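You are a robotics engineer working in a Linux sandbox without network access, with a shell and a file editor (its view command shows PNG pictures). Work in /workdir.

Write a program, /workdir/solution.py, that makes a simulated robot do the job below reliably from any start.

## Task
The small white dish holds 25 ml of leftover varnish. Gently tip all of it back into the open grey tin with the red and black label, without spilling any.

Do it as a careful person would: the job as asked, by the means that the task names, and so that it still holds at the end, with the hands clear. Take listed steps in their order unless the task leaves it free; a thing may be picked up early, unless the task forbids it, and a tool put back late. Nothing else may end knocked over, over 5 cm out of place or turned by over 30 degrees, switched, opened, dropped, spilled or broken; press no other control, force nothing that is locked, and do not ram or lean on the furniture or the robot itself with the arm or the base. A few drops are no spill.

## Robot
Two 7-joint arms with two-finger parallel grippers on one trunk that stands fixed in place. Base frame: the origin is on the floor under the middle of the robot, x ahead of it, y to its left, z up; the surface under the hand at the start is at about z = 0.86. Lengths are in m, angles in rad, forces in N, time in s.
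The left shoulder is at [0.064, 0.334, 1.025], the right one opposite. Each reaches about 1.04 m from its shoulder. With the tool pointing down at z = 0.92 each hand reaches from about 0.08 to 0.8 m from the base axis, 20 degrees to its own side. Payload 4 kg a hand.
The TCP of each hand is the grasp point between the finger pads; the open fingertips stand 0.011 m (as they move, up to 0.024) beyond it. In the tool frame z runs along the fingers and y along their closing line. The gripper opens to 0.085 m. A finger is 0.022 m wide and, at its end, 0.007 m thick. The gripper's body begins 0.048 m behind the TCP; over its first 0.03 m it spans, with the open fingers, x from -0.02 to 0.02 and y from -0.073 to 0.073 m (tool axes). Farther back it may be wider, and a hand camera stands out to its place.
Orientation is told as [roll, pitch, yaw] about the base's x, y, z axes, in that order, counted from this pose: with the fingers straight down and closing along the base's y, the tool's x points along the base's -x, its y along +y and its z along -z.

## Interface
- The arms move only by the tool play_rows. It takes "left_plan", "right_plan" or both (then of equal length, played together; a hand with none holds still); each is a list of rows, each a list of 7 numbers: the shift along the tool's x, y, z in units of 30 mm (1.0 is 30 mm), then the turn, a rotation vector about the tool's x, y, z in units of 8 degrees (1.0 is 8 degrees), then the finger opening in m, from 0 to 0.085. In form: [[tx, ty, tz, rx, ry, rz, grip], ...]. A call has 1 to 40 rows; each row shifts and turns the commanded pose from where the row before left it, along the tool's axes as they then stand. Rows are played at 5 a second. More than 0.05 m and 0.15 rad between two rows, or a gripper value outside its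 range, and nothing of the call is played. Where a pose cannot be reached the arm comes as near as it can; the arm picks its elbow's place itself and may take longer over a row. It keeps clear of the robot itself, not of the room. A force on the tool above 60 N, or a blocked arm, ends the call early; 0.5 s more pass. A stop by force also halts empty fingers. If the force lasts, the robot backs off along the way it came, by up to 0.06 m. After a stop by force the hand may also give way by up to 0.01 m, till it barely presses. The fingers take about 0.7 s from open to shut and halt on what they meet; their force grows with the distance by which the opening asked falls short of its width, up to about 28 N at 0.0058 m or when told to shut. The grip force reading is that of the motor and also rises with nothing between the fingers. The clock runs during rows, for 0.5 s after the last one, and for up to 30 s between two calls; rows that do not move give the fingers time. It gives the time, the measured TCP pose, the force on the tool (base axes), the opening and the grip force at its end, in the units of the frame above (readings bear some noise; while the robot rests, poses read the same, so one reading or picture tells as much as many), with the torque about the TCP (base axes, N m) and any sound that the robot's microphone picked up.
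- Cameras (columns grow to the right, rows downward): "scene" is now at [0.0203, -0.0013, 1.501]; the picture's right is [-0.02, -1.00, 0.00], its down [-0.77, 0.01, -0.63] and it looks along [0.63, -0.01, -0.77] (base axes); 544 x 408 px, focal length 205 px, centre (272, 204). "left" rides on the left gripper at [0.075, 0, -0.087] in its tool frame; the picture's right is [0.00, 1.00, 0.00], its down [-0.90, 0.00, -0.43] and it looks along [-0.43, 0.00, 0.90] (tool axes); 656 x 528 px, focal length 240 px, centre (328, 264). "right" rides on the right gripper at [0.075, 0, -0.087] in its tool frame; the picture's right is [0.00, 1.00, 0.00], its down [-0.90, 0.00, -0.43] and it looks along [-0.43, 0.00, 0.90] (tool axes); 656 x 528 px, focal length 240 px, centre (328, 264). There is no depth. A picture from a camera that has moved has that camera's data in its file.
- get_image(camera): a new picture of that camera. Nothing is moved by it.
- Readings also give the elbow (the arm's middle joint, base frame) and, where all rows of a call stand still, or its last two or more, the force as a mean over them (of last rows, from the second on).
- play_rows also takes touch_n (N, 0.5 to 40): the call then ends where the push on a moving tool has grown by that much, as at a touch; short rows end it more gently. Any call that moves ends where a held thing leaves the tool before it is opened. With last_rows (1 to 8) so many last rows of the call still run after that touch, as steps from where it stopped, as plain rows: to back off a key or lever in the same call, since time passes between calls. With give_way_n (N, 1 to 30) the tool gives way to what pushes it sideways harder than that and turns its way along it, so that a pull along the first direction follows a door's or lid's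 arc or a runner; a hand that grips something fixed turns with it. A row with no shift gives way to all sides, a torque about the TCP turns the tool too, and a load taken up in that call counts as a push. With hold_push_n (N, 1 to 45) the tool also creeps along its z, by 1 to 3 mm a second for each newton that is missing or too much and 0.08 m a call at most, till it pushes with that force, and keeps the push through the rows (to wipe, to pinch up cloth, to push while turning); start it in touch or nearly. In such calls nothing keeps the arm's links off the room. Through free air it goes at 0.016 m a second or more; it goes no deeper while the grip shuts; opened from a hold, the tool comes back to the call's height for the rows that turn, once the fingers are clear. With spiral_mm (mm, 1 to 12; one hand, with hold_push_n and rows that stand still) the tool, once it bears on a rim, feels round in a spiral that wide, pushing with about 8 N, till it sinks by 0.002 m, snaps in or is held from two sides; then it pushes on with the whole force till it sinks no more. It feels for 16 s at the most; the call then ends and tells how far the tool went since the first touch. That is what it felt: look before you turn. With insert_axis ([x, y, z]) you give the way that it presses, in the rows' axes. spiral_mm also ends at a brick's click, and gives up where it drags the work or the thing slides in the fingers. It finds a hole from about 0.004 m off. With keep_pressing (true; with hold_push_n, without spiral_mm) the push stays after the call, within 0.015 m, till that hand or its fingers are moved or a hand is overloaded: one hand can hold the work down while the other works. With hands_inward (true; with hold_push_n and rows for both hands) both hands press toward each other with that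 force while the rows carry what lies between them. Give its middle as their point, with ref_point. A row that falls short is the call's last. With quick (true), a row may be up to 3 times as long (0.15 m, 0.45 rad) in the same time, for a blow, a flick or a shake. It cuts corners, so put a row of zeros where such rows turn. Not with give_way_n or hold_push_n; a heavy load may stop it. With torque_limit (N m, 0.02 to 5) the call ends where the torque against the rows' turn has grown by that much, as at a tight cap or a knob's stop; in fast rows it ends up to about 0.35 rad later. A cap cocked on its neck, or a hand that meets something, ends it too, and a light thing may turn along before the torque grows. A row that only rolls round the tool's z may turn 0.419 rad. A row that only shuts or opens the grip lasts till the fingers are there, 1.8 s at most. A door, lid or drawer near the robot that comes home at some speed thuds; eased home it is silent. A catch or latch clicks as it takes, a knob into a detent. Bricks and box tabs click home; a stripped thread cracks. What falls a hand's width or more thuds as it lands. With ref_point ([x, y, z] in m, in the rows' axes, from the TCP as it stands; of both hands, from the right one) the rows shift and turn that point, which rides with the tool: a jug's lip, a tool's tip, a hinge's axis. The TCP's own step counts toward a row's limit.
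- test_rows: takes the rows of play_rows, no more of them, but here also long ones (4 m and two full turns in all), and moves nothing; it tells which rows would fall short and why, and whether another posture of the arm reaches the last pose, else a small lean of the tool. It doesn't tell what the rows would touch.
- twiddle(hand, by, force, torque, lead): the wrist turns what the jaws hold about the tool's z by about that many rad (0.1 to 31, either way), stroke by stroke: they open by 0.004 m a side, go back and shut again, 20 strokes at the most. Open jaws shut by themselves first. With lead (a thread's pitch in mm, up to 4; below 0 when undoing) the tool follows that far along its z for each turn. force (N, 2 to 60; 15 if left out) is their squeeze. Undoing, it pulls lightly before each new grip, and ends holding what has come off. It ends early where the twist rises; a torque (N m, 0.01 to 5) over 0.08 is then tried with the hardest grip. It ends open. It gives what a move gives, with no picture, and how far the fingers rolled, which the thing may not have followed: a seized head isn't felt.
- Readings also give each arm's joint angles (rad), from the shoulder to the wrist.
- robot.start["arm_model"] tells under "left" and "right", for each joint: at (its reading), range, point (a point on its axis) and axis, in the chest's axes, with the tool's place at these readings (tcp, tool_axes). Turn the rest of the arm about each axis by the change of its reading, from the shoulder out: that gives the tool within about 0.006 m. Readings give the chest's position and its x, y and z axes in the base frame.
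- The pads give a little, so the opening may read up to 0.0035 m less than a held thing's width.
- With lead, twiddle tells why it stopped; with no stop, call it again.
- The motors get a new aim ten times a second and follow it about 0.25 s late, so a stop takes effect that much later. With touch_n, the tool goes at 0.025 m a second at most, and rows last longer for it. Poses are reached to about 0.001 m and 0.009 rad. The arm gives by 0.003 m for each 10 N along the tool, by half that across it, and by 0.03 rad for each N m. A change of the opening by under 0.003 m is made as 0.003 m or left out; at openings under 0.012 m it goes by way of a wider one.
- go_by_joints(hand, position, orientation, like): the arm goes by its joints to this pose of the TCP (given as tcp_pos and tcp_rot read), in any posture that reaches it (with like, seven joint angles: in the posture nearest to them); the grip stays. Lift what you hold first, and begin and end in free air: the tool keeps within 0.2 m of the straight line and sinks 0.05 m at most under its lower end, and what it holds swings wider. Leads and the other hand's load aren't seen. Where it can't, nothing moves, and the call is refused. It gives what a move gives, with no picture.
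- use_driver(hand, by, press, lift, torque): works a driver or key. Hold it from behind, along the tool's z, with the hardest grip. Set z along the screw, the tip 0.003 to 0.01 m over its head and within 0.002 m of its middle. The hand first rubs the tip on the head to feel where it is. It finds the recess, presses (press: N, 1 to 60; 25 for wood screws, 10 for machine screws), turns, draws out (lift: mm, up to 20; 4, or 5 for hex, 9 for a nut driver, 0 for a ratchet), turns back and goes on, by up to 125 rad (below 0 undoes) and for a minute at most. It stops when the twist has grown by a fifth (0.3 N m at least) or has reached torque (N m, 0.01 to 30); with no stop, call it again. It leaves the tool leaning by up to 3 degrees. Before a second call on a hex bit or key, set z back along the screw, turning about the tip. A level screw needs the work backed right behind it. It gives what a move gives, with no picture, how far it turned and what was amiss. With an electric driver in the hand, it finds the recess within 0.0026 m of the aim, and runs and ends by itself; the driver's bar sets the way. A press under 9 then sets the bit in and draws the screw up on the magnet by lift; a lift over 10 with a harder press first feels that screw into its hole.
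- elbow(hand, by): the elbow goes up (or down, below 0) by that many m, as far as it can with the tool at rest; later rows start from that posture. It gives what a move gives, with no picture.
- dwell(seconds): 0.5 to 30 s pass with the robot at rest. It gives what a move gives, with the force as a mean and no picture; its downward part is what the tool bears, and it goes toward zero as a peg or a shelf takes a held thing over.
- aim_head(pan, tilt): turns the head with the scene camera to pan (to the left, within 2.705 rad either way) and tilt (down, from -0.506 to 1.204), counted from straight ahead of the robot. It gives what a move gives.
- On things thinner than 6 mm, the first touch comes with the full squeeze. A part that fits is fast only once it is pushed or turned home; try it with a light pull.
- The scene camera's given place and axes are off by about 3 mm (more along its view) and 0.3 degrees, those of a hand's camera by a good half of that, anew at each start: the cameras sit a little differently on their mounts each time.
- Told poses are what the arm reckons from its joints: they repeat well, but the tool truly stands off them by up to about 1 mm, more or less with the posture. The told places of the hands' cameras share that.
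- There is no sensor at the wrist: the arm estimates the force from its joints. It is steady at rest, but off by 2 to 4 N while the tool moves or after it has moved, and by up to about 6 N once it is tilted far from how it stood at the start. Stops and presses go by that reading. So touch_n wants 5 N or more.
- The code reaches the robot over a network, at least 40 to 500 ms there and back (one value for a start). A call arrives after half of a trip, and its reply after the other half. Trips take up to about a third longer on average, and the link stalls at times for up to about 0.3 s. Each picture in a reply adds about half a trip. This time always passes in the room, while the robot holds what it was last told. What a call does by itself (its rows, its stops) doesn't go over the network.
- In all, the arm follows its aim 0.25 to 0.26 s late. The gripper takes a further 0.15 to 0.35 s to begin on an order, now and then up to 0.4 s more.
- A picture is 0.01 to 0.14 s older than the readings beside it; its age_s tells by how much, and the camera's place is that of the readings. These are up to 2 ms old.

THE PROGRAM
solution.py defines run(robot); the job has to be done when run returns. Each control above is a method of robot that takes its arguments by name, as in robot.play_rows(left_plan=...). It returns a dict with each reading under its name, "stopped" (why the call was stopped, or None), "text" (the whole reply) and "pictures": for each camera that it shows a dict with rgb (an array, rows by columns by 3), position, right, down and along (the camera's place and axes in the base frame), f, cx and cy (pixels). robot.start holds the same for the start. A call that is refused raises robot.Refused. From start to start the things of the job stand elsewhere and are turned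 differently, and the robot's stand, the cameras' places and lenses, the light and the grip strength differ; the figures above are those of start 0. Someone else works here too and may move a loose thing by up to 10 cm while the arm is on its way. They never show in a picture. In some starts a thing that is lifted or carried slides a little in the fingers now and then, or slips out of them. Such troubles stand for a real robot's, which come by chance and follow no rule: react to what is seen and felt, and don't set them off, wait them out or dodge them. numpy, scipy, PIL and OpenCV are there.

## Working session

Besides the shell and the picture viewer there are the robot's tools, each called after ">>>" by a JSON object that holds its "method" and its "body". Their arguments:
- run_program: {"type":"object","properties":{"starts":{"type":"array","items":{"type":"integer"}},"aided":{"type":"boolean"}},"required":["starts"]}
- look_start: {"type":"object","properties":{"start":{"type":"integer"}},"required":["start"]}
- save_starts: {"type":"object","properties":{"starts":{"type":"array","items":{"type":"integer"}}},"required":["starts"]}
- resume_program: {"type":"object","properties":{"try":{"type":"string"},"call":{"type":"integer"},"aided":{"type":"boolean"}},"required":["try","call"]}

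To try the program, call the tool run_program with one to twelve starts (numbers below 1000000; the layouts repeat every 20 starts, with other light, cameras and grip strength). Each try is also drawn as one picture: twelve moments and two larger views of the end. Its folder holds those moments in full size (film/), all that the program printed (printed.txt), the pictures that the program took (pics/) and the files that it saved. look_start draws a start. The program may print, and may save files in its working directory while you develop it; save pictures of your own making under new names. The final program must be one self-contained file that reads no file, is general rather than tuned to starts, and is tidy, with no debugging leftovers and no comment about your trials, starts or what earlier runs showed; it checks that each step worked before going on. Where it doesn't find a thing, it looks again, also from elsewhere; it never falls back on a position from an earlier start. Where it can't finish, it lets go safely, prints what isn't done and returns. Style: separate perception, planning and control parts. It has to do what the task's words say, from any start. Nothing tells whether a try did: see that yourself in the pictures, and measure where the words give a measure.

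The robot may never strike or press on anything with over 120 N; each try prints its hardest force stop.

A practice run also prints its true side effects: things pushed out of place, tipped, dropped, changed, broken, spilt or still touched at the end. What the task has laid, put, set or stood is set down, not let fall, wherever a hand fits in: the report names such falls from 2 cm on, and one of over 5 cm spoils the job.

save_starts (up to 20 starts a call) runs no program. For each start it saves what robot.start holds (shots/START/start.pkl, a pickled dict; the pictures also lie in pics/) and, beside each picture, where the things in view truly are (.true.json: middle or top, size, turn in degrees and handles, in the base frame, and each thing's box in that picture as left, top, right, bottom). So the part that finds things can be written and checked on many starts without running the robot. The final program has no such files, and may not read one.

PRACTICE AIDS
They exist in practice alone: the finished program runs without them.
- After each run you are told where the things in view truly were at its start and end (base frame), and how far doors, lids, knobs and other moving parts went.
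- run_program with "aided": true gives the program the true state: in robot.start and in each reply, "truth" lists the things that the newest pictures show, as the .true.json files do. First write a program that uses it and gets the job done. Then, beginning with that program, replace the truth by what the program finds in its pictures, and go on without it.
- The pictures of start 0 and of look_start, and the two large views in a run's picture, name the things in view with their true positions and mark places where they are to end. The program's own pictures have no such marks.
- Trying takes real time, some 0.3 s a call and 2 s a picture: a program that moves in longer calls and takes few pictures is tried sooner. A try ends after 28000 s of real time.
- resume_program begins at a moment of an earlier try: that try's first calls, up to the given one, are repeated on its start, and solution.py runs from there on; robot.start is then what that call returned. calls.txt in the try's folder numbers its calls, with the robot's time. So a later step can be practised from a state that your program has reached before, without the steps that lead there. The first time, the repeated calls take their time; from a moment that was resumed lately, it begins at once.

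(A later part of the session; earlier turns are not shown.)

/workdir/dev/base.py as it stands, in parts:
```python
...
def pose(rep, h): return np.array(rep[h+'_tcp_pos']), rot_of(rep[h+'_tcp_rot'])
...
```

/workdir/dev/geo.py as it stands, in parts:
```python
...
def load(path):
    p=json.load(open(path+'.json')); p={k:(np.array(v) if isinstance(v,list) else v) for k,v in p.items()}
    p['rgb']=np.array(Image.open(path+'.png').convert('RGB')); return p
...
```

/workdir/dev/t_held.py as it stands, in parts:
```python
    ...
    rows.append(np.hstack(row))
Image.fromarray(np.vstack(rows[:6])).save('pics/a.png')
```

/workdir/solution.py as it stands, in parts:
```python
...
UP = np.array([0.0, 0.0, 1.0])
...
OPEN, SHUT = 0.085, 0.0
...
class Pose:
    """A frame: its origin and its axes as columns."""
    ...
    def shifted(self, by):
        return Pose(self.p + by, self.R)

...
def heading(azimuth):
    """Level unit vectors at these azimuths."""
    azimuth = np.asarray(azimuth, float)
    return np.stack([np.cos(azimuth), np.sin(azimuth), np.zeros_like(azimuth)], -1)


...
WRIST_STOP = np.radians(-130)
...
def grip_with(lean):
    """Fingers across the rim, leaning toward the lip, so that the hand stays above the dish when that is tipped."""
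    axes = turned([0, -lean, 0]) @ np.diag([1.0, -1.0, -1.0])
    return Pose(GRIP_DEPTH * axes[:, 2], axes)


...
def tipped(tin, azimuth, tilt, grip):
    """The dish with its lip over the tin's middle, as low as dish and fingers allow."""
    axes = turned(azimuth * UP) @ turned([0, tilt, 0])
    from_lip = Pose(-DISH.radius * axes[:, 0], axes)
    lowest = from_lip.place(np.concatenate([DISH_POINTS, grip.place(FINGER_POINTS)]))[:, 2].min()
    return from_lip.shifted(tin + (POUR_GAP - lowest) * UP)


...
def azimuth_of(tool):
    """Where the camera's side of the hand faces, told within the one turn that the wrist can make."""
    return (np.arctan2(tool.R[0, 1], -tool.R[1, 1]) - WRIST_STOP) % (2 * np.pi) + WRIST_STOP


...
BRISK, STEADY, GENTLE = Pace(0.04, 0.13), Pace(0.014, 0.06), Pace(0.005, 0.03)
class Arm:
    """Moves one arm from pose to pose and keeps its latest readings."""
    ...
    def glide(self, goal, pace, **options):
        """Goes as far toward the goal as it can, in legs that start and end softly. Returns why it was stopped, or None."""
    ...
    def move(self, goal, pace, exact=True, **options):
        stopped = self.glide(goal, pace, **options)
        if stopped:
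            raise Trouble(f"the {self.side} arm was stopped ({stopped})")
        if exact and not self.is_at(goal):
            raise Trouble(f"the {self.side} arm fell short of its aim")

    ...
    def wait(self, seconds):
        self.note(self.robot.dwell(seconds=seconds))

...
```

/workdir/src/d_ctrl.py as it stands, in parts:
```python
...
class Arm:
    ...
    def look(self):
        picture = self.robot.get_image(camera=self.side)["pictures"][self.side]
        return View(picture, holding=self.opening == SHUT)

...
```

>>> {"method": "run_program", "body": {"starts": [2,6,9,17], "aided": true}}

```text
start 2: the program ran to its end; ended at 157 s after 67 calls; force stops 0; side effects: none; picture: runs/009_start2/film.png
truly, at the start (base frame, m): glue dish middle [0.505, -0.015, 0.881], turned -79.0 degrees; polyurethane tin middle [0.357, -0.121, 0.926], turned -137.0 degrees; speed dial middle [0.238, 0.053, 1.012], turned to 100.0 degrees (shut 0.0, open 200.0); sander switch middle [0.307, -0.03, 0.999], slid to -0.004 (shut -0.004, open 0.004); green-jawed bar clamp middle [0.345, -0.406, 0.904], turned 70.0 degrees; block plane middle [0.3, -0.297, 0.926], turned 33.0 degrees; orbital sander middle [0.255, 0.031, 0.951], turned 128.0 degrees; clamp trigger middle [0.401, -0.363, 0.948], turned to -0.0 degrees (shut 0.0, open 22.0); cardboard box lid middle [0.307, -0.3, 0.904], turned to -0.0 degrees (shut 0.0, open 150.0); black-jawed bar clamp middle [0.4, -0.383, 0.915], turned 60.0 degrees; clamp trigger middle [0.313, -0.379, 0.942], turned to -0.0 degrees (shut 0.0, open 22.0); clamp release lever middle [0.435, -0.357, 0.948], turned to -0.0 degrees (shut 0.0, open 14.0); black-jawed bar clamp middle [0.49, -0.331, 0.945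], turned 79.0 degrees; beer caddy middle [0.392, 0.256, 0.942], turned 32.0 degrees; clamp release lever middle [0.346, -0.382, 0.931], turned to -0.0 degrees (shut 0.0, open 14.0); claw hammer middle [0.346, -0.249, 0.872], turned 4.0 degrees
truly, at the end (base frame, m): glue dish middle [0.505, -0.016, 0.881], turned -79.0 degrees; polyurethane tin middle [0.357, -0.121, 0.926], turned -137.0 degrees; sander switch middle [0.307, -0.03, 0.999], slid to -0.004 (shut -0.004, open 0.004); wood shaving middle [0.553, 0.052, 0.871], turned 175.0 degrees; wood shaving middle [0.418, -0.025, 0.871], turned 120.0 degrees; black-jawed bar clamp middle [0.491, -0.331, 0.945], turned 79.0 degrees; speed dial middle [0.238, 0.053, 1.012], turned to 100.0 degrees (shut 0.0, open 200.0); mains adapter middle [0.632, -0.097, 0.88], turned 82.0 degrees; orbital sander middle [0.255, 0.031, 0.951], turned 128.0 degrees; green-jawed bar clamp middle [0.554, -0.309, 0.913], turned 68.0 degrees; bottle cap middle [0.717, 0.385, 1.09], turned -70.0 degrees; black-jawed bar clamp middle [0.502, -0.309, 0.895], turned 79.0 degrees; beer caddy middle [0.392, 0.256, 0.942], turned 32.0 degrees; plywood work board middle [0.424, 0.1, 0.863], turned 90.0 degrees; wood glue bottle middle [0.447, 0.572, 0.974], turned 28.0 degrees; spring clamp handle middle [0.63, -0.161, 0.869], turned to -0.0 degrees (shut 0.0, open 34.0)
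truly, parts that move: speed dial turns from 0 (shut) to 200 (open) degrees: 100 at the start, 100 to 100 on the way, 100 at the end; sander switch slides from -4 (shut) to 4 (open) mm: -4 at the start, -4 to -4 on the way, -4 at the end; clamp trigger turns from 0 (shut) to 22 (open) degrees: -0 at the start, -0 to -0 on the way, -0 at the end; cardboard box lid turns from 0 (shut) to 150 (open) degrees: -0 at the start, -0 to -0 on the way, -0 at the end; clamp trigger turns from 0 (shut) to 22 (open) degrees: -0 at the start, -0 to -0 on the way, -0 at the end; clamp release lever turns from 0 (shut) to 14 (open) degrees: -0 at the start, -0 to -0 on the way, -0 at the end; clamp release lever turns from 0 (shut) to 14 (open) degrees: -0 at the start, -0 to -0 on the way, -0 at the end; clamp trigger turns from 0 (shut) to 22 (open) degrees: -0 at the start, -0 to -0 on the way, -0 at the end
The varnish is back in the tin.

start 6: the program ran to its end; ended at 139 s after 63 calls; force stops 0; side effects: spilled 2 ml, and the words allow no drop; picture: runs/009_start6/film.png
truly, at the start (base frame, m): glue dish middle [0.483, -0.012, 0.881], turned 2.0 degrees; polyurethane tin middle [0.357, -0.121, 0.926], turned -137.0 degrees; sander switch middle [0.307, -0.03, 0.999], slid to -0.004 (shut -0.004, open 0.004); speed dial middle [0.238, 0.053, 1.012], turned to 100.0 degrees (shut 0.0, open 200.0); green-jawed bar clamp middle [0.345, -0.406, 0.904], turned 70.0 degrees; block plane middle [0.3, -0.297, 0.926], turned 33.0 degrees; beer caddy middle [0.392, 0.256, 0.942], turned 32.0 degrees; black-jawed bar clamp middle [0.49, -0.331, 0.945], turned 79.0 degrees; orbital sander middle [0.255, 0.031, 0.951], turned 128.0 degrees; black-jawed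 bar clamp middle [0.4, -0.383, 0.915], turned 60.0 degrees; cardboard box lid middle [0.307, -0.3, 0.904], turned to -0.0 degrees (shut 0.0, open 150.0); clamp trigger middle [0.401, -0.363, 0.948], turned to -0.0 degrees (shut 0.0, open 22.0); clamp release lever middle [0.435, -0.357, 0.948], turned to -0.0 degrees (shut 0.0, open 14.0); clamp trigger middle [0.313, -0.379, 0.942], turned to -0.0 degrees (shut 0.0, open 22.0); claw hammer middle [0.346, -0.249, 0.872], turned 4.0 degrees; clamp trigger middle [0.46, -0.323, 0.925], turned to -0.0 degrees (shut 0.0, open 22.0)
truly, at the end (base frame, m): glue dish middle [0.484, -0.012, 0.881], turned 1.0 degrees; polyurethane tin middle [0.357, -0.121, 0.926], turned -137.0 degrees; sander switch middle [0.307, -0.03, 0.999], slid to -0.004 (shut -0.004, open 0.004); speed dial middle [0.238, 0.053, 1.012], turned to 100.0 degrees (shut 0.0, open 200.0); wood shaving middle [0.418, -0.025, 0.871], turned 120.0 degrees; wood shaving middle [0.553, 0.052, 0.871], turned 175.0 degrees; orbital sander middle [0.255, 0.031, 0.951], turned 128.0 degrees; black-jawed bar clamp middle [0.491, -0.331, 0.945], turned 79.0 degrees; mains adapter middle [0.632, -0.097, 0.88], turned 82.0 degrees; bottle cap middle [0.706, 0.451, 1.09], turned -23.0 degrees; beer caddy middle [0.392, 0.256, 0.942], turned 32.0 degrees; bottle cap middle [0.717, 0.385, 1.09], turned -70.0 degrees; green-jawed bar clamp middle [0.554, -0.309, 0.913], turned 68.0 degrees; plywood work board middle [0.424, 0.1, 0.863], turned 90.0 degrees; black-jawed bar clamp middle [0.502, -0.309, 0.895], turned 79.0 degrees; wood glue bottle middle [0.447, 0.572, 0.974], turned 28.0 degrees
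truly, parts that move: sander switch slides from -4 (shut) to 4 (open) mm: -4 at the start, -4 to -4 on the way, -4 at the end; speed dial turns from 0 (shut) to 200 (open) degrees: 100 at the start, 100 to 100 on the way, 100 at the end; cardboard box lid turns from 0 (shut) to 150 (open) degrees: -0 at the start, -0 to -0 on the way, -0 at the end; clamp trigger turns from 0 (shut) to 22 (open) degrees: -0 at the start, -0 to -0 on the way, -0 at the end; clamp release lever turns from 0 (shut) to 14 (open) degrees: -0 at the start, -0 to -0 on the way, -0 at the end; clamp trigger turns from 0 (shut) to 22 (open) degrees: -0 at the start, -0 to -0 on the way, -0 at the end; clamp trigger turns from 0 (shut) to 22 (open) degrees: -0 at the start, -0 to -0 on the way, -0 at the end; clamp release lever turns from 0 (shut) to 14 (open) degrees: -0 at the start, -0 to -0 on the way, -0 at the end
The varnish is back in the tin.

start 9: the program ran to its end; ended at 149 s after 59 calls; force stops 0; side effects: none; picture: runs/009_start9/film.png
truly, at the start (base frame, m): glue dish middle [0.53, -0.075, 0.881], turned 150.0 degrees; polyurethane tin middle [0.357, -0.121, 0.926], turned -137.0 degrees; sander switch middle [0.307, -0.029, 0.999], slid to -0.004 (shut -0.004, open 0.004); speed dial middle [0.238, 0.053, 1.012], turned to 100.0 degrees (shut 0.0, open 200.0); beer caddy middle [0.392, 0.256, 0.942], turned 32.0 degrees; orbital sander middle [0.255, 0.031, 0.951], turned 128.0 degrees; green-jawed bar clamp middle [0.345, -0.406, 0.904], turned 70.0 degrees; block plane middle [0.3, -0.297, 0.926], turned 33.0 degrees; wood shaving middle [0.418, -0.024, 0.871], turned 120.0 degrees; wood shaving middle [0.553, 0.052, 0.871], turned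 175.0 degrees; plywood work board middle [0.424, 0.1, 0.863], turned 90.0 degrees; clamp trigger middle [0.401, -0.363, 0.948], turned to -0.0 degrees (shut 0.0, open 22.0); clamp trigger middle [0.313, -0.379, 0.942], turned to -0.0 degrees (shut 0.0, open 22.0); cardboard box lid middle [0.307, -0.3, 0.904], turned to -0.0 degrees (shut 0.0, open 150.0); clamp release lever middle [0.435, -0.356, 0.948], turned to -0.0 degrees (shut 0.0, open 14.0); black-jawed bar clamp middle [0.4, -0.383, 0.915], turned 60.0 degrees
truly, at the end (base frame, m): glue dish middle [0.528, -0.075, 0.881], turned 150.0 degrees; polyurethane tin middle [0.357, -0.121, 0.926], turned -137.0 degrees; black-jawed bar clamp middle [0.491, -0.331, 0.945], turned 79.0 degrees; green-jawed bar clamp middle [0.554, -0.309, 0.913], turned 68.0 degrees; sander switch middle [0.307, -0.029, 0.999], slid to -0.004 (shut -0.004, open 0.004); mains adapter middle [0.632, -0.097, 0.88], turned 82.0 degrees; black-jawed bar clamp middle [0.502, -0.308, 0.895], turned 79.0 degrees; wood shaving middle [0.418, -0.024, 0.871], turned 120.0 degrees; wood shaving middle [0.616, -0.018, 0.863], turned -20.0 degrees; wood shaving middle [0.553, 0.052, 0.871], turned 175.0 degrees; spring clamp handle middle [0.63, -0.161, 0.869], turned to -0.0 degrees (shut 0.0, open 34.0); adapter lead middle [0.661, -0.205, 0.886]; black-jawed bar clamp middle [0.4, -0.383, 0.915], turned 60.0 degrees; spring clamp middle [0.648, -0.183, 0.869], turned -145.0 degrees; barrel plug middle [0.697, -0.054, 0.864], turned 100.0 degrees; clamp release lever middle [0.495, -0.323, 0.92], turned to -0.0 degrees (shut 0.0, open 14.0)
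truly, parts that move: sander switch slides from -4 (shut) to 4 (open) mm: -4 at the start, -4 to -4 on the way, -4 at the end; speed dial turns from 0 (shut) to 200 (open) degrees: 100 at the start, 100 to 100 on the way, 100 at the end; clamp trigger turns from 0 (shut) to 22 (open) degrees: -0 at the start, -0 to -0 on the way, -0 at the end; clamp trigger turns from 0 (shut) to 22 (open) degrees: -0 at the start, -0 to -0 on the way, -0 at the end; cardboard box lid turns from 0 (shut) to 150 (open) degrees: -0 at the start, -0 to -0 on the way, -0 at the end; clamp release lever turns from 0 (shut) to 14 (open) degrees: -0 at the start, -0 to -0 on the way, -0 at the end; clamp release lever turns from 0 (shut) to 14 (open) degrees: -0 at the start, -0 to -0 on the way, -0 at the end; clamp release lever turns from 0 (shut) to 14 (open) degrees: -0 at the start, -0 to -0 on the way, -0 at the end
The varnish is back in the tin.

start 17: the program ran to its end; ended at 147 s after 61 calls; force stops 0; side effects: spilled 1 ml, and the words allow no drop; picture: runs/009_start17/film.png
truly, at the start (base frame, m): glue dish middle [0.527, -0.023, 0.881], turned 45.0 degrees; polyurethane tin middle [0.357, -0.121, 0.926], turned -137.0 degrees; speed dial middle [0.238, 0.053, 1.012], turned to 100.0 degrees (shut 0.0, open 200.0); sander switch middle [0.307, -0.029, 0.999], slid to -0.004 (shut -0.004, open 0.004); beer caddy middle [0.392, 0.256, 0.942], turned 32.0 degrees; orbital sander middle [0.255, 0.031, 0.951], turned 128.0 degrees; block plane middle [0.3, -0.297, 0.926], turned 33.0 degrees; green-jawed bar clamp middle [0.345, -0.406, 0.904], turned 70.0 degrees; clamp trigger middle [0.313, -0.379, 0.942], turned to -0.0 degrees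 (shut 0.0, open 22.0); clamp trigger middle [0.401, -0.363, 0.948], turned to -0.0 degrees (shut 0.0, open 22.0); dust box middle [0.209, 0.09, 0.912], turned 128.0 degrees; cardboard box lid middle [0.307, -0.3, 0.904], turned to -0.0 degrees (shut 0.0, open 150.0); clamp release lever middle [0.435, -0.356, 0.948], turned to -0.0 degrees (shut 0.0, open 14.0); clamp release lever middle [0.346, -0.382, 0.931], turned to -0.0 degrees (shut 0.0, open 14.0); black-jawed bar clamp middle [0.4, -0.383, 0.915], turned 60.0 degrees; plywood work board middle [0.424, 0.1, 0.863], turned 90.0 degrees
truly, at the end (base frame, m): glue dish middle [0.529, -0.023, 0.881], turned 45.0 degrees; polyurethane tin middle [0.357, -0.121, 0.926], turned -137.0 degrees; sander switch middle [0.307, -0.029, 0.999], slid to -0.004 (shut -0.004, open 0.004); wood shaving middle [0.553, 0.052, 0.871], turned 175.0 degrees; wood shaving middle [0.519, 0.054, 0.869], turned -130.0 degrees; mains adapter middle [0.632, -0.097, 0.88], turned 82.0 degrees; black-jawed bar clamp middle [0.491, -0.331, 0.945], turned 79.0 degrees; green-jawed bar clamp middle [0.554, -0.309, 0.913], turned 68.0 degrees; wood shaving middle [0.418, -0.024, 0.871], turned 120.0 degrees; black-jawed bar clamp middle [0.502, -0.308, 0.895], turned 79.0 degrees; bottle cap middle [0.717, 0.385, 1.09], turned -70.0 degrees; speed dial middle [0.238, 0.053, 1.012], turned to 100.0 degrees (shut 0.0, open 200.0); beer caddy middle [0.392, 0.256, 0.942], turned 32.0 degrees; spring clamp handle middle [0.63, -0.161, 0.869], turned to -0.0 degrees (shut 0.0, open 34.0); orbital sander middle [0.255, 0.031, 0.951], turned 128.0 degrees; barrel plug middle [0.697, -0.054, 0.864], turned 100.0 degrees
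truly, parts that move: speed dial turns from 0 (shut) to 200 (open) degrees: 100 at the start, 100 to 100 on the way, 100 at the end; sander switch slides from -4 (shut) to 4 (open) mm: -4 at the start, -4 to -4 on the way, -4 at the end; clamp trigger turns from 0 (shut) to 22 (open) degrees: -0 at the start, -0 to -0 on the way, -0 at the end; clamp trigger turns from 0 (shut) to 22 (open) degrees: -0 at the start, -0 to -0 on the way, -0 at the end; cardboard box lid turns from 0 (shut) to 150 (open) degrees: -0 at the start, -0 to -0 on the way, -0 at the end; clamp release lever turns from 0 (shut) to 14 (open) degrees: -0 at the start, -0 to -0 on the way, -0 at the end; clamp release lever turns from 0 (shut) to 14 (open) degrees: -0 at the start, -0 to -0 on the way, -0 at the end; sliding jaw slides from -40 (shut) to 150 (open) mm: -0 at the start, -0 to -0 on the way, -0 at the end
The varnish is back in the tin.
```

```bash
cd /workdir && python3 dev/sum.py 009; ls runs/009_start6 runs/009_start6/film; cat runs/009_start6/log.txt | cut -c1-210 | sed -n '24,62p' | sed 's/F\[[^]]*\]//'
```

```text
== runs/009_start2
   PLAN [ 30.  40. -44.] dish [505.5 -15.2 894.9] tin [ 357.7 -120.8  986.3] top 1.024 clear [15. 20.]
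    63  148.8 play let_go>put_back                        p[507 STOP stopped in row 15 (right hand): the force on the tool changed by as much as was asked; the commanded pose p[507, -14, 891]
   grips [ 0.1 -0.2 1.2] 0.81 [0.1 0.6 1.1] 0.82 [ 0.2 0.4 -0.1] 0.96 [0.9 1. 0.6] 0.88 [1. 1.2 1.2] 0.97 [1.2 1.2 0.6] 0.00
   test_rows 7 tilts ['0', '0', '0', '0', '17', '0'] mingap 67.2
== runs/009_start6
   PLAN [ 24.  20. -44.] dish [484.9 -13.7 894.2] tin [ 358.3 -122.5  984.7] top 1.024 clear [18. 20.]
    59  131.0 play let_go>put_back                        p[487 STOP stopped in row 15 (right hand): the force on the tool changed by as much as was asked; the commanded pose p[487, -11, 890]
   grips [-0. -0.3 0.2] 0.96 [-0.1 -1.2 -0.7] 1.00 [ 0. -1.2 -0.7] 1.00 [-0.7 -0.4 -0.4] 0.94 [-0.8 -0.2 0.3] 1.00 [-0.6 -0.2 0. ] 0.00
   test_rows 5 tilts ['0', '1', '0', '0', '17', '1'] mingap 67.3
== runs/009_start9
   PLAN [ 42. -80. -64.] dish [528.  -77.9 894.6] tin [ 356.1 -122.4  986.7] top 1.024 clear [ 5. 23.]
    55  139.6 play let_go>put_back                        p[531 STOP stopped in row 15 (right hand): the force on the tool changed by as much as was asked; the commanded pose p[531, -78, 893]
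   grips [ 0.6 0.2 -0.3] 0.98 [ 1.2 -1.5 -1.4] 0.99 [ 1.2 -1.5 -1.5] 1.00 [ 1.3 -0.9 -1. ] 0.89 [ 0.1 -1.8 -0.8] 1.00 [ 0.4 -2.3 0.1] 0.00
   test_rows 1 tilts ['0', '0', '0', '1', '16', '9'] mingap 65.3
== runs/009_start17
   PLAN [ 42.  10. -44.] dish [527.5 -21.6 897.1] tin [ 357.8 -120.3  988.2] top 1.024 clear [13. 23.]
    57  138.4 play let_go>put_back                        p[533 STOP stopped in row 16 (right hand): the force on the tool changed by as much as was asked; the commanded pose p[533, -22, 894]
   grips [-0.2 0.3 -0. ] 0.96 [ 0. 0.5 -0.7] 0.99 [ 0. 0.7 -0.7] 0.99 [-1.2 1.2 0.1] 0.91 [-1.3 1.1 -0.3] 1.00 [-0.9 0.8 -0. ] 0.00
   test_rows 1 tilts ['0', '0', '1', '0', '17', '0'] mingap 67.3
runs/009_start6:
004.pkl
006.pkl
008.pkl
010.pkl
012.pkl
014.pkl
016.pkl
018.pkl
020.pkl
027.pkl
029.pkl
031.pkl
034.pkl
036.pkl
038.pkl
042.pkl
055.pkl
calls.txt
film
film.png
log.txt
pics
printed.txt
scene25.pk
solution.py

runs/009_start6/film:
00_0s.png
01_19s.png
02_24s.png
03_36s.png
04_49s.png
05_63s.png
06_71s.png
07_87s.png
08_104s.png
09_120s.png
10_127s.png
11_139s.png
 23   29.1 test _choose>choose_plan>reaches            p[431, 12, 1170] g85.1  D[483, -12, 881] y2.0 t0 T[357, -121] right hand would fall short: row 4, 5, 6, 7 (row 4: joint 6 at its end (1 is
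 24   29.1 test _choose>choose_plan>reaches            p[431, 12, 1170] g85.1  D[483, -12, 881] y2.0 t0 T[357, -121] right hand would fall short: row 4, 5, 6 (row 4: joint 6 at its end (1 is at
 25   29.1 test _choose>choose_plan>reaches            p[431, 12, 1170] g85.1  D[483, -12, 881] y2.0 t0 T[357, -121] every row is in reach
PLAN [ 24.  20. -44.] dish [484.9 -13.7 894.2] tin [ 358.3 -122.5  984.7] top 1.024 clear [18. 20.]
 26   38.0 play reach_for_dish                         p[488, -13, 1076] g85.1  D[483, -12, 881] y2.0 t0 T[357, -121]
 27   38.0 get_ reach_for_dish                         p[488, -13, 1076] g85.1  D[483, -12, 881] y2.0 t0 T[357, -121]
 28   44.0 play reach_for_dish                         p[487, -14, 950] g85.1  D[483, -12, 881] y2.0 t0 T[357, -121]
 29   44.0 get_ reach_for_dish                         p[487, -14, 950] g85.1  D[483, -12, 881] y2.0 t0 T[357, -121]
 30   47.3 play reach_for_dish                         p[486, -12, 890] g85.1  D[483, -12, 881] y2.0 t0 rel[-6.1, -0.9, 6.6] T[357, -121]
 31   47.3 get_ reach_for_dish>_see>see_grip           p[486, -12, 890] g85.1  D[483, -12, 881] y2.0 t0 rel[-6.1, -0.9, 6.6] T[357, -121]
GRIP [-0.  -0.3  0.2] share 0.96
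 32   49.3 play lift_dish>set_fingers                  p[486, -11, 890] g67.3  D[484, -13, 882] y2.0 t1 rel[-6.0, 0.6, 6.4] T[357, -121]
 33   51.5 play lift_dish                              p[486, -12, 910] g67.3  D[483, -13, 901] y2.0 t1 rel[-6.5, 0.3, 6.6] T[357, -121]
 34   51.5 get_ check_grip>_see>see_grip               p[486, -12, 910] g67.3  D[483, -13, 901] y2.0 t1 rel[-6.5, 0.3, 6.6] T[357, -121]
GRIP [-0.1 -1.2 -0.7] share 1.00
 35   56.1 play lift_dish                              p[486, -12, 1076] g67.3  D[483, -13, 1068] y2.0 t0 rel[-5.8, 0.2, 6.4] T[357, -121]
 36   56.1 get_ check_grip>_see>see_grip               p[486, -12, 1076] g67.3  D[483, -13, 1068] y2.0 t0 rel[-5.8, 0.2, 6.4] T[357, -121]
GRIP [ 0.  -1.2 -0.7] share 1.00
 37   63.1 play aim_at_tin                             p[289, -53, 1075] g67.3  D[287, -52, 1067] y-63.0 t0 rel[-5.6, 0.6, 6.6] T[357, -121]
 38   63.1 get_ check_grip>_see>see_grip               p[289, -53, 1075] g67.3  D[287, -52, 1067] y-63.0 t0 rel[-5.6, 0.6, 6.6] T[357, -121]
GRIP [-0.7 -0.4 -0.4] share 0.94
 39   65.8 play aim_at_tin                             p[336, -99, 1075] g67.3  D[334, -98, 1067] y-63.0 t0 rel[-5.6, 0.4, 6.7] T[357, -121]
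 40   67.5 play aim_at_tin                             p[336, -99, 1031] g67.3  D[333, -98, 1023] y-63.0 t0 rel[-5.9, 0.8, 6.3] T[357, -121]
 41   71.5 play empty_dish>tip_to                      p[335, -100, 1037] g67.3  D[331, -96, 1030] y-63.0 t17 rel[-6.3, 0.0, 6.4] T[357, -121]
 42   71.5 get_ check_grip>_see>see_grip               p[335, -100, 1037] g67.3  D[331, -96, 1030] y-63.0 t17 rel[-6.3, 0.0, 6.4] T[357, -121]
GRIP [-0.8 -0.2  0.3] share 1.00
 43   75.6 play empty_dish>tip_to                      p[337, -102, 1038] g67.3  D[332, -97, 1033] y-66.0 t34 rel[-5.9, 0.3, 6.2] T[357, -121]
 44   79.5 play empty_dish>tip_to                      p[341, -104, 1037] g67.3  D[335, -99, 1034] y-72.0 t51 rel[-5.7, 0.2, 6.7] T[357, -121]
 45   83.5 play empty_dish>tip_to                      p[347, -109, 1034] g67.3  D[341, -103, 1034] y-86.0 t68 rel[-5.8, -0.5, 6.2] T[357, -121]
 46   87.5 play empty_dish>tip_to                      p[352, -117, 1036] g67.3  D[346, -111, 1038] y-118.0 t85 rel[-5.8, -0.0, 5.9] T[357, -121]
 47   91.4 play empty_dish>tip_to                      p[359, -123, 1036] g67.3  D[354, -118, 1040] y-167.0 t102 rel[-5.2, -0.0, 6.0] T[357, -121]
 48   97.0 dwel empty_dish>wait                        p[359, -123, 1036] g67.3  D[354, -117, 1040] y-167.0 t102 rel[-5.3, -0.8, 6.6] T[357, -121] q[-0.429, 0.93, -0.742, 1.569, -0.536, 1.637,
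 49   99.3 play empty_dish>tip_to                      p[352, -116, 1035] g67.3  D[347, -110, 1037] y-120.0 t85 rel[-5.8, -0.8, 6.0] T[357, -121]
 50  101.7 play empty_dish>tip_to                      p[347, -110, 1035] g67.3  D[341, -104, 1034] y-86.0 t68 rel[-5.3, -0.1, 5.9] T[357, -121]
 51  104.0 play empty_dish>tip_to                      p[341, -105, 1037] g67.3  D[335, -100, 1034] y-72.0 t51 rel[-5.3, 0.1, 6.5] T[357, -121]
 52  106.4 play empty_dish>tip_to                      p[338, -102, 1038] g67.3  D[333, -97, 1033] y-66.0 t34 rel[-5.6, 0.2, 6.3] T[357, -121]
 53  108.7 play empty_dish>tip_to                      p[335, -99, 1035] g67.3  D[331, -96, 1028] y-63.0 t17 rel[-6.1, 0.7, 6.7] T[357, -121]
 54  111.1 play empty_dish>tip_to                      p[336, -99, 1032] g67.3  D[333, -97, 1023] y-63.0 t1 rel[-6.6, 0.3, 6.5] T[357, -121]
 55  111.1 get_ empty_dish>_see>see_grip               p[336, -99, 1032] g67.3  D[333, -97, 1023] y-63.0 t1 rel[-6.6, 0.3, 6.5] T[357, -121]
```

View /workdir/runs/009_start6/film.png

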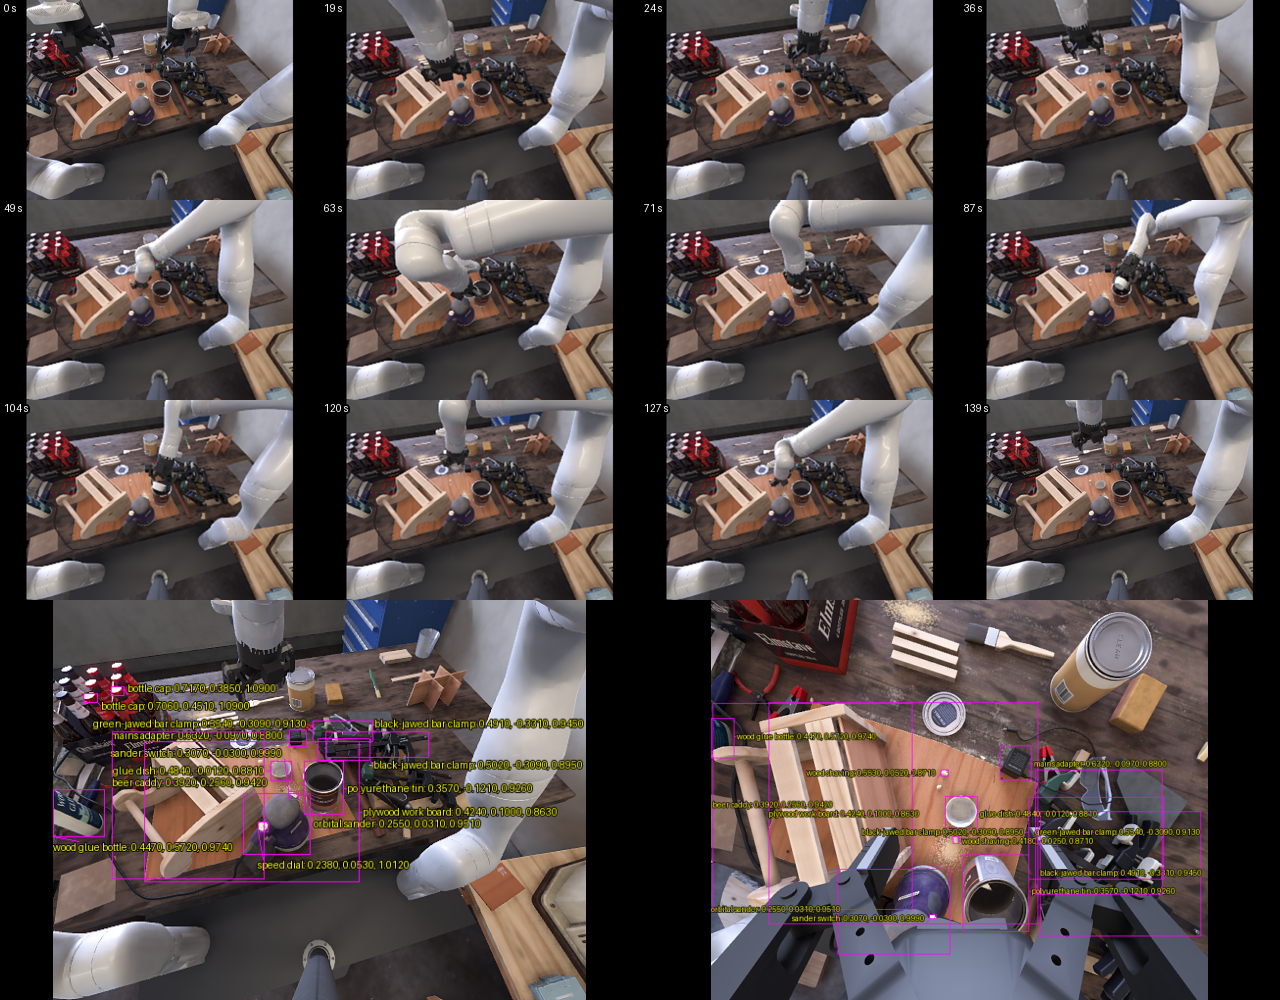

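```bash
cd /workdir && cat > dev/pk.py <<'E'
import sys,pickle,numpy as np,cv2
from PIL import Image
# usage: pk.py scale cols x0 y0 x1 y1 files...
sc=float(sys.argv[1]); cols=int(sys.argv[2]); x0,y0,x1,y1=map(int,sys.argv[3:7]); ims=[]
for f in sys.argv[7:]:
    if f.endswith('.png'): im=np.array(Image.open(f).convert('RGB'))
    else: im=list(pickle.load(open(f,'rb'))['pictures'].values())[0]['rgb']
    im=cv2.resize(np.ascontiguousarray(im[y0:y1,x0:x1]),None,fx=sc,fy=sc,interpolation=cv2.INTER_CUBIC)
    cv2.putText(im,f.split('/')[-1][:-4],(3,14),0,0.5,(0,255,0),1); ims.append(im)
while len(ims)%cols: ims.append(np.zeros_like(ims[0]))
Image.fromarray(np.vstack([np.hstack(ims[i:i+cols]) for i in range(0,len(ims),cols)])).save('pics/a.png')
E
python3 dev/pk.py 1.6 2 150 100 510 420 runs/009_start6/042.pkl runs/009_start6/055.pkl runs/009_start17/040.pkl runs/009_start17/053.pkl; ls runs/009_start17 | tr '\n' ' '
```

```text
004.pkl 006.pkl 008.pkl 010.pkl 012.pkl 014.pkl 016.pkl 018.pkl 020.pkl 022.pkl 025.pkl 027.pkl 029.pkl 032.pkl 034.pkl 036.pkl 040.pkl 053.pkl calls.txt film film.png log.txt pics printed.txt scene23.pk solution.py 
```

View /workdir/pics/a.png

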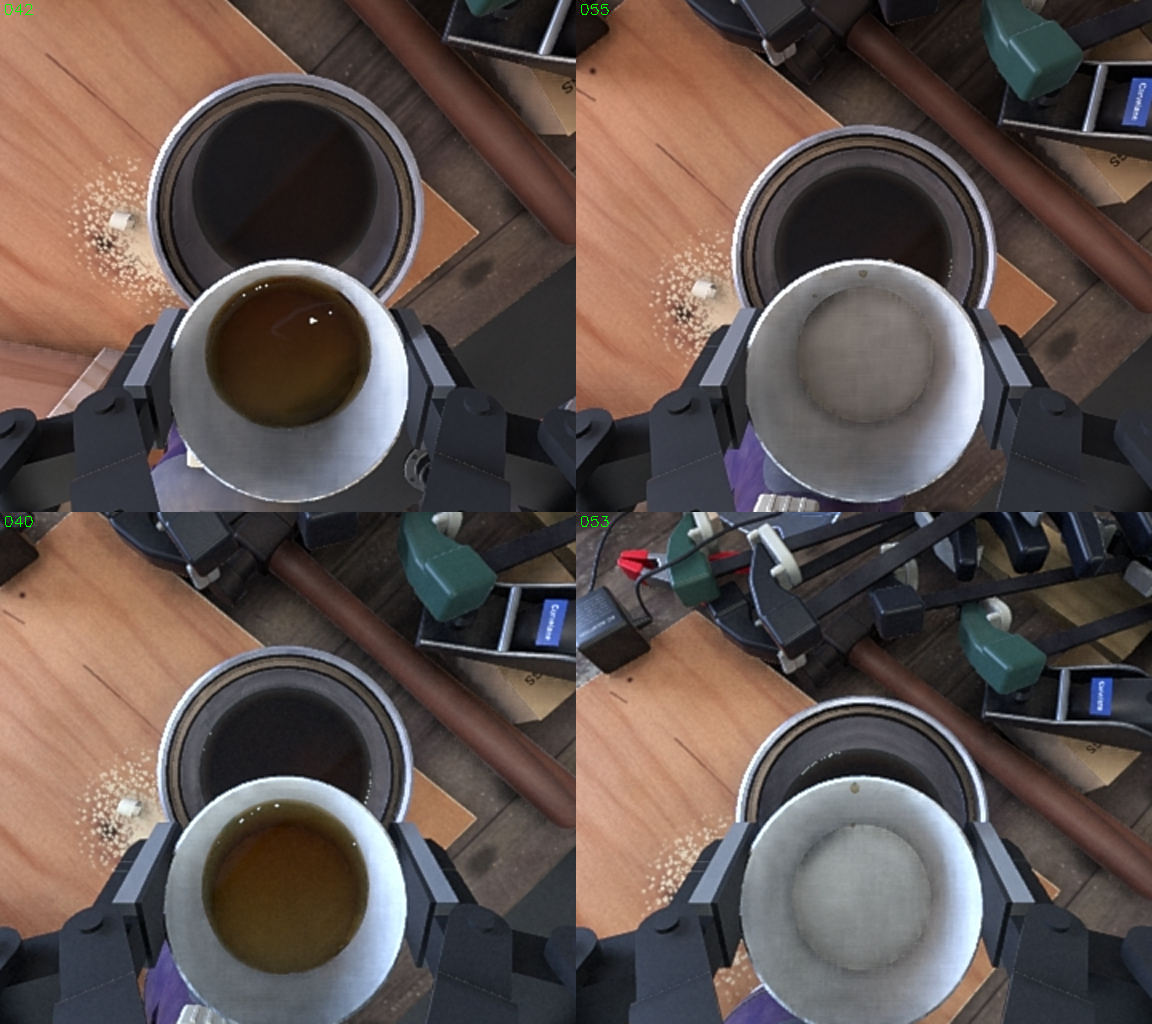

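```bash
cd /workdir && cat > dev/side.py <<'E'

import pickle
def look_at(cam, target, up=np.array([0,0,1.])):
    al=np.array(target,float)-cam; al/=np.linalg.norm(al)
    right=np.cross(al,up); right/=np.linalg.norm(right); down=np.cross(al,right)
    C=np.c_[right,down,al]; Ct=np.array([[0,1,0],[-0.9026,0,-0.4305],[-0.4305,0,0.9026]]).T
    R=C@Ct.T
    return Pose(np.array(cam)-R@np.array([0.075,0,-0.087]), R)
def run(robot):
    L,A=Arm(robot,'left'),Arm(robot,'right'); A.opening=SHUT
    tin=np.array([0.3583,-0.1225,0.9847]); az=np.radians(-44); grip=grip_with(np.radians(24))
    c=tin+0.01*UP-0.015*heading(az)
    goal=look_at(c+0.19*heading(np.radians(55))+0.15*UP,c)
    print(goal.p,np.degrees(azimuth_of(goal)))
    L.glide(goal.shifted(0.12*UP),BRISK); L.glide(goal,STEADY,touch_n=8); print(L.pose.p)
    n=0
    def snap(t):
        nonlocal n
        for cam in ('left','right'):
            pickle.dump(dict(robot.get_image(camera=cam)),open(f'{cam[0]}{n:02d}_{t}.pkl','wb'))
        n+=1
    snap(17)
    for t in (34,38,42,46,51,56,62,68,85,102):
        A.move(tipped(tin,az,np.radians(t),grip)@grip,GENTLE); snap(t)
    A.wait(4)
    for t in (85,68,51,34,17,0):
        A.move(tipped(tin,az,np.radians(t),grip)@grip,STEADY)
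        if t in (51,0): snap(t)
    A.move(A.pose.shifted(0.08*UP-0.1*heading(az)),STEADY); snap('end')
E
cat src/[a-d]_*.py dev/side.py > solution.py
```

```text
(no output)
```

>>> {"method": "resume_program", "body": {"try": "009_start6", "call": 41, "aided": true}}

```text
start 6: the program ran to its end; ended at 126 s after 48 calls; force stops 0; side effects: spilled 3 ml or g; spilled 3 ml, and the words allow no drop; glue dish is still touched; something was spilt; picture: runs/010_start6/film.png
truly, at the start (base frame, m): glue dish middle [0.483, -0.012, 0.881], turned 2.0 degrees; polyurethane tin middle [0.357, -0.121, 0.926], turned -137.0 degrees; sander switch middle [0.307, -0.03, 0.999], slid to -0.004 (shut -0.004, open 0.004); speed dial middle [0.238, 0.053, 1.012], turned to 100.0 degrees (shut 0.0, open 200.0); green-jawed bar clamp middle [0.345, -0.406, 0.904], turned 70.0 degrees; block plane middle [0.3, -0.297, 0.926], turned 33.0 degrees; beer caddy middle [0.392, 0.256, 0.942], turned 32.0 degrees; black-jawed bar clamp middle [0.49, -0.331, 0.945], turned 79.0 degrees; orbital sander middle [0.255, 0.031, 0.951], turned 128.0 degrees; black-jawed bar clamp middle [0.4, -0.383, 0.915], turned 60.0 degrees; cardboard box lid middle [0.307, -0.3, 0.904], turned to -0.0 degrees (shut 0.0, open 150.0); clamp trigger middle [0.401, -0.363, 0.948], turned to -0.0 degrees (shut 0.0, open 22.0); clamp release lever middle [0.435, -0.357, 0.948], turned to -0.0 degrees (shut 0.0, open 14.0); clamp trigger middle [0.313, -0.379, 0.942], turned to -0.0 degrees (shut 0.0, open 22.0); claw hammer middle [0.346, -0.249, 0.872], turned 4.0 degrees; clamp trigger middle [0.46, -0.323, 0.925], turned to -0.0 degrees (shut 0.0, open 22.0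)
truly, at the end (base frame, m): glue dish middle [0.261, -0.029, 1.103], turned -62.0 degrees; polyurethane tin middle [0.357, -0.121, 0.926], turned -137.0 degrees; sander switch middle [0.307, -0.03, 0.999], slid to -0.004 (shut -0.004, open 0.004); speed dial middle [0.238, 0.053, 1.012], turned to 100.0 degrees (shut 0.0, open 200.0); orbital sander middle [0.255, 0.031, 0.951], turned 128.0 degrees; sanding pad middle [0.275, 0.005, 0.872], turned to 0.0 degrees (shut 0.0, open 360.0); dust box middle [0.209, 0.09, 0.912], turned 128.0 degrees; glue cap middle [0.447, 0.572, 1.097], turned 28.0 degrees; wood shaving middle [0.418, -0.025, 0.871], turned 120.0 degrees; beer caddy middle [0.392, 0.256, 0.942], turned 32.0 degrees; plywood work board middle [0.424, 0.1, 0.863], turned 90.0 degrees; claw hammer middle [0.346, -0.249, 0.872], turned 4.0 degrees; block plane middle [0.3, -0.297, 0.926], turned 33.0 degrees; cardboard box lid middle [0.307, -0.3, 0.904], turned to -0.0 degrees (shut 0.0, open 150.0); green-jawed bar clamp middle [0.345, -0.406, 0.904], turned 70.0 degrees; black-jawed bar clamp middle [0.491, -0.331, 0.945], turned 79.0 degrees
truly, parts that move: sander switch slides from -4 (shut) to 4 (open) mm: -4 at the start, -4 to -4 on the way, -4 at the end; speed dial turns from 0 (shut) to 200 (open) degrees: 100 at the start, 100 to 100 on the way, 100 at the end; cardboard box lid turns from 0 (shut) to 150 (open) degrees: -0 at the start, -0 to -0 on the way, -0 at the end; clamp trigger turns from 0 (shut) to 22 (open) degrees: -0 at the start, -0 to -0 on the way, -0 at the end; clamp release lever turns from 0 (shut) to 14 (open) degrees: -0 at the start, -0 to -0 on the way, -0 at the end; clamp trigger turns from 0 (shut) to 22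 (open) degrees: -0 at the start, -0 to -0 on the way, -0 at the end; clamp trigger turns from 0 (shut) to 22 (open) degrees: -0 at the start, -0 to -0 on the way, -0 at the end; clamp release lever turns from 0 (shut) to 14 (open) degrees: -0 at the start, -0 to -0 on the way, -0 at the end
[ 0.41735041 -0.01233754  1.05229889] -125.00000000000001
[0.4189 0.3386 1.2345]
```

```bash
cd /workdir && python3 dev/pk.py 1.15 4 188 70 468 370 runs/010_start6/r0[1-9]*.pkl runs/010_start6/r1[0-3]*.pkl && ls runs/010_start6 | tr '\n' ' '
```

```text
calls.txt film film.png l00_17.pkl l01_34.pkl l02_38.pkl l03_42.pkl l04_46.pkl l05_51.pkl l06_56.pkl l07_62.pkl l08_68.pkl l09_85.pkl l10_102.pkl l11_51.pkl l12_0.pkl l13_end.pkl pics printed.txt r00_17.pkl r01_34.pkl r02_38.pkl r03_42.pkl r04_46.pkl r05_51.pkl r06_56.pkl r07_62.pkl r08_68.pkl r09_85.pkl r10_102.pkl r11_51.pkl r12_0.pkl r13_end.pkl solution.py 
```

View /workdir/pics/a.png

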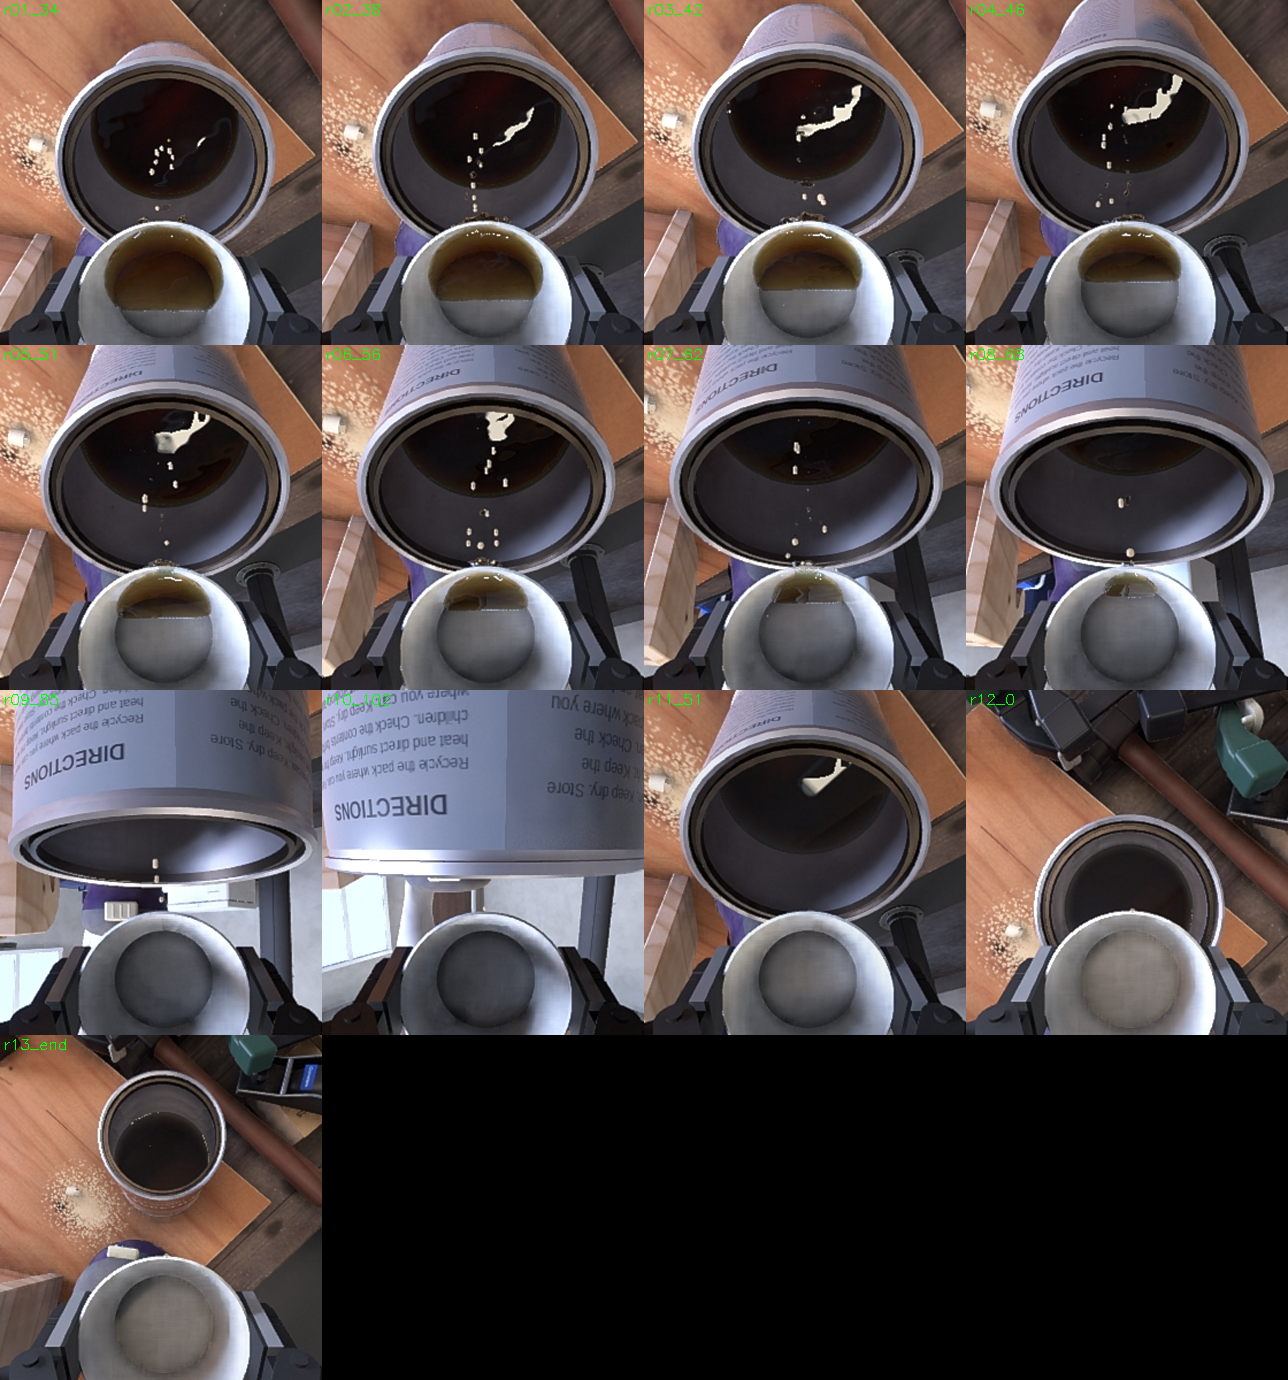

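```bash
cd /workdir && python3 dev/pk.py 4 1 228 80 428 310 runs/010_start6/r13_end.pkl && python3 - <<'E'
s=open('dev/side.py').read()
s=s.replace("def run(robot):\n","def run(robot):\n    global WRIST_STOP\n    WRIST_STOP=0.0\n")
s=s.replace("    n=0\n","    WRIST_STOP=np.radians(-130)\n    n=0\n")
open('dev/side.py','w').write(s)
E
cat src/[a-d]_*.py dev/side.py > solution.py
```

```text
(no output)
```

>>> {"method": "resume_program", "body": {"try": "009_start6", "call": 41}}

```text
start 6: the program ran to its end; ended at 141 s after 49 calls; force stops 0; side effects: spilled 2 ml, and the words allow no drop; glue dish is still touched; picture: runs/011_start6/film.png
truly, at the start (base frame, m): glue dish middle [0.483, -0.012, 0.881], turned 2.0 degrees; polyurethane tin middle [0.357, -0.121, 0.926], turned -137.0 degrees; sander switch middle [0.307, -0.03, 0.999], slid to -0.004 (shut -0.004, open 0.004); speed dial middle [0.238, 0.053, 1.012], turned to 100.0 degrees (shut 0.0, open 200.0); green-jawed bar clamp middle [0.345, -0.406, 0.904], turned 70.0 degrees; block plane middle [0.3, -0.297, 0.926], turned 33.0 degrees; beer caddy middle [0.392, 0.256, 0.942], turned 32.0 degrees; black-jawed bar clamp middle [0.49, -0.331, 0.945], turned 79.0 degrees; orbital sander middle [0.255, 0.031, 0.951], turned 128.0 degrees; black-jawed bar clamp middle [0.4, -0.383, 0.915], turned 60.0 degrees; cardboard box lid middle [0.307, -0.3, 0.904], turned to -0.0 degrees (shut 0.0, open 150.0); clamp trigger middle [0.401, -0.363, 0.948], turned to -0.0 degrees (shut 0.0, open 22.0); clamp release lever middle [0.435, -0.357, 0.948], turned to -0.0 degrees (shut 0.0, open 14.0); clamp trigger middle [0.313, -0.379, 0.942], turned to -0.0 degrees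 (shut 0.0, open 22.0); claw hammer middle [0.346, -0.249, 0.872], turned 4.0 degrees; clamp trigger middle [0.46, -0.323, 0.925], turned to -0.0 degrees (shut 0.0, open 22.0)
truly, at the end (base frame, m): glue dish middle [0.261, -0.029, 1.103], turned -63.0 degrees; polyurethane tin middle [0.357, -0.121, 0.926], turned -137.0 degrees; sander switch middle [0.307, -0.03, 0.999], slid to -0.004 (shut -0.004, open 0.004); speed dial middle [0.238, 0.053, 1.012], turned to 100.0 degrees (shut 0.0, open 200.0); orbital sander middle [0.255, 0.031, 0.951], turned 128.0 degrees; wood shaving middle [0.418, -0.025, 0.871], turned 120.0 degrees; wood shaving middle [0.519, 0.053, 0.869], turned -130.0 degrees; plywood work board middle [0.424, 0.1, 0.863], turned 90.0 degrees; sanding pad middle [0.275, 0.005, 0.872], turned to 0.0 degrees (shut 0.0, open 360.0); wood shaving middle [0.553, 0.052, 0.871], turned 175.0 degrees; dust box middle [0.209, 0.09, 0.912], turned 128.0 degrees; black-jawed bar clamp middle [0.491, -0.331, 0.945], turned 79.0 degrees; beer caddy middle [0.392, 0.256, 0.942], turned 32.0 degrees; black-jawed bar clamp middle [0.502, -0.309, 0.895], turned 79.0 degrees; mains adapter middle [0.632, -0.097, 0.88], turned 82.0 degrees; green-jawed bar clamp middle [0.554, -0.309, 0.913], turned 68.0 degrees
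truly, parts that move: sander switch slides from -4 (shut) to 4 (open) mm: -4 at the start, -4 to -4 on the way, -4 at the end; speed dial turns from 0 (shut) to 200 (open) degrees: 100 at the start, 100 to 100 on the way, 100 at the end; cardboard box lid turns from 0 (shut) to 150 (open) degrees: -0 at the start, -0 to -0 on the way, -0 at the end; clamp trigger turns from 0 (shut) to 22 (open) degrees: -0 at the start, -0 to -0 on the way, -0 at the end; clamp release lever turns from 0 (shut) to 14 (open) degrees: -0 at the start, -0 to -0 on the way, -0 at the end; clamp trigger turns from 0 (shut) to 22 (open) degrees: -0 at the start, -0 to -0 on the way, -0 at the end; clamp trigger turns from 0 (shut) to 22 (open) degrees: -0 at the start, -0 to -0 on the way, -0 at the end; sanding pad turns from 0 (shut) to 360 (open) degrees: 0 at the start, 0 to 0 on the way, 0 at the end
[ 0.41735041 -0.01233754  1.05229889] 235.0
[ 0.4173 -0.0126  1.0512]
```

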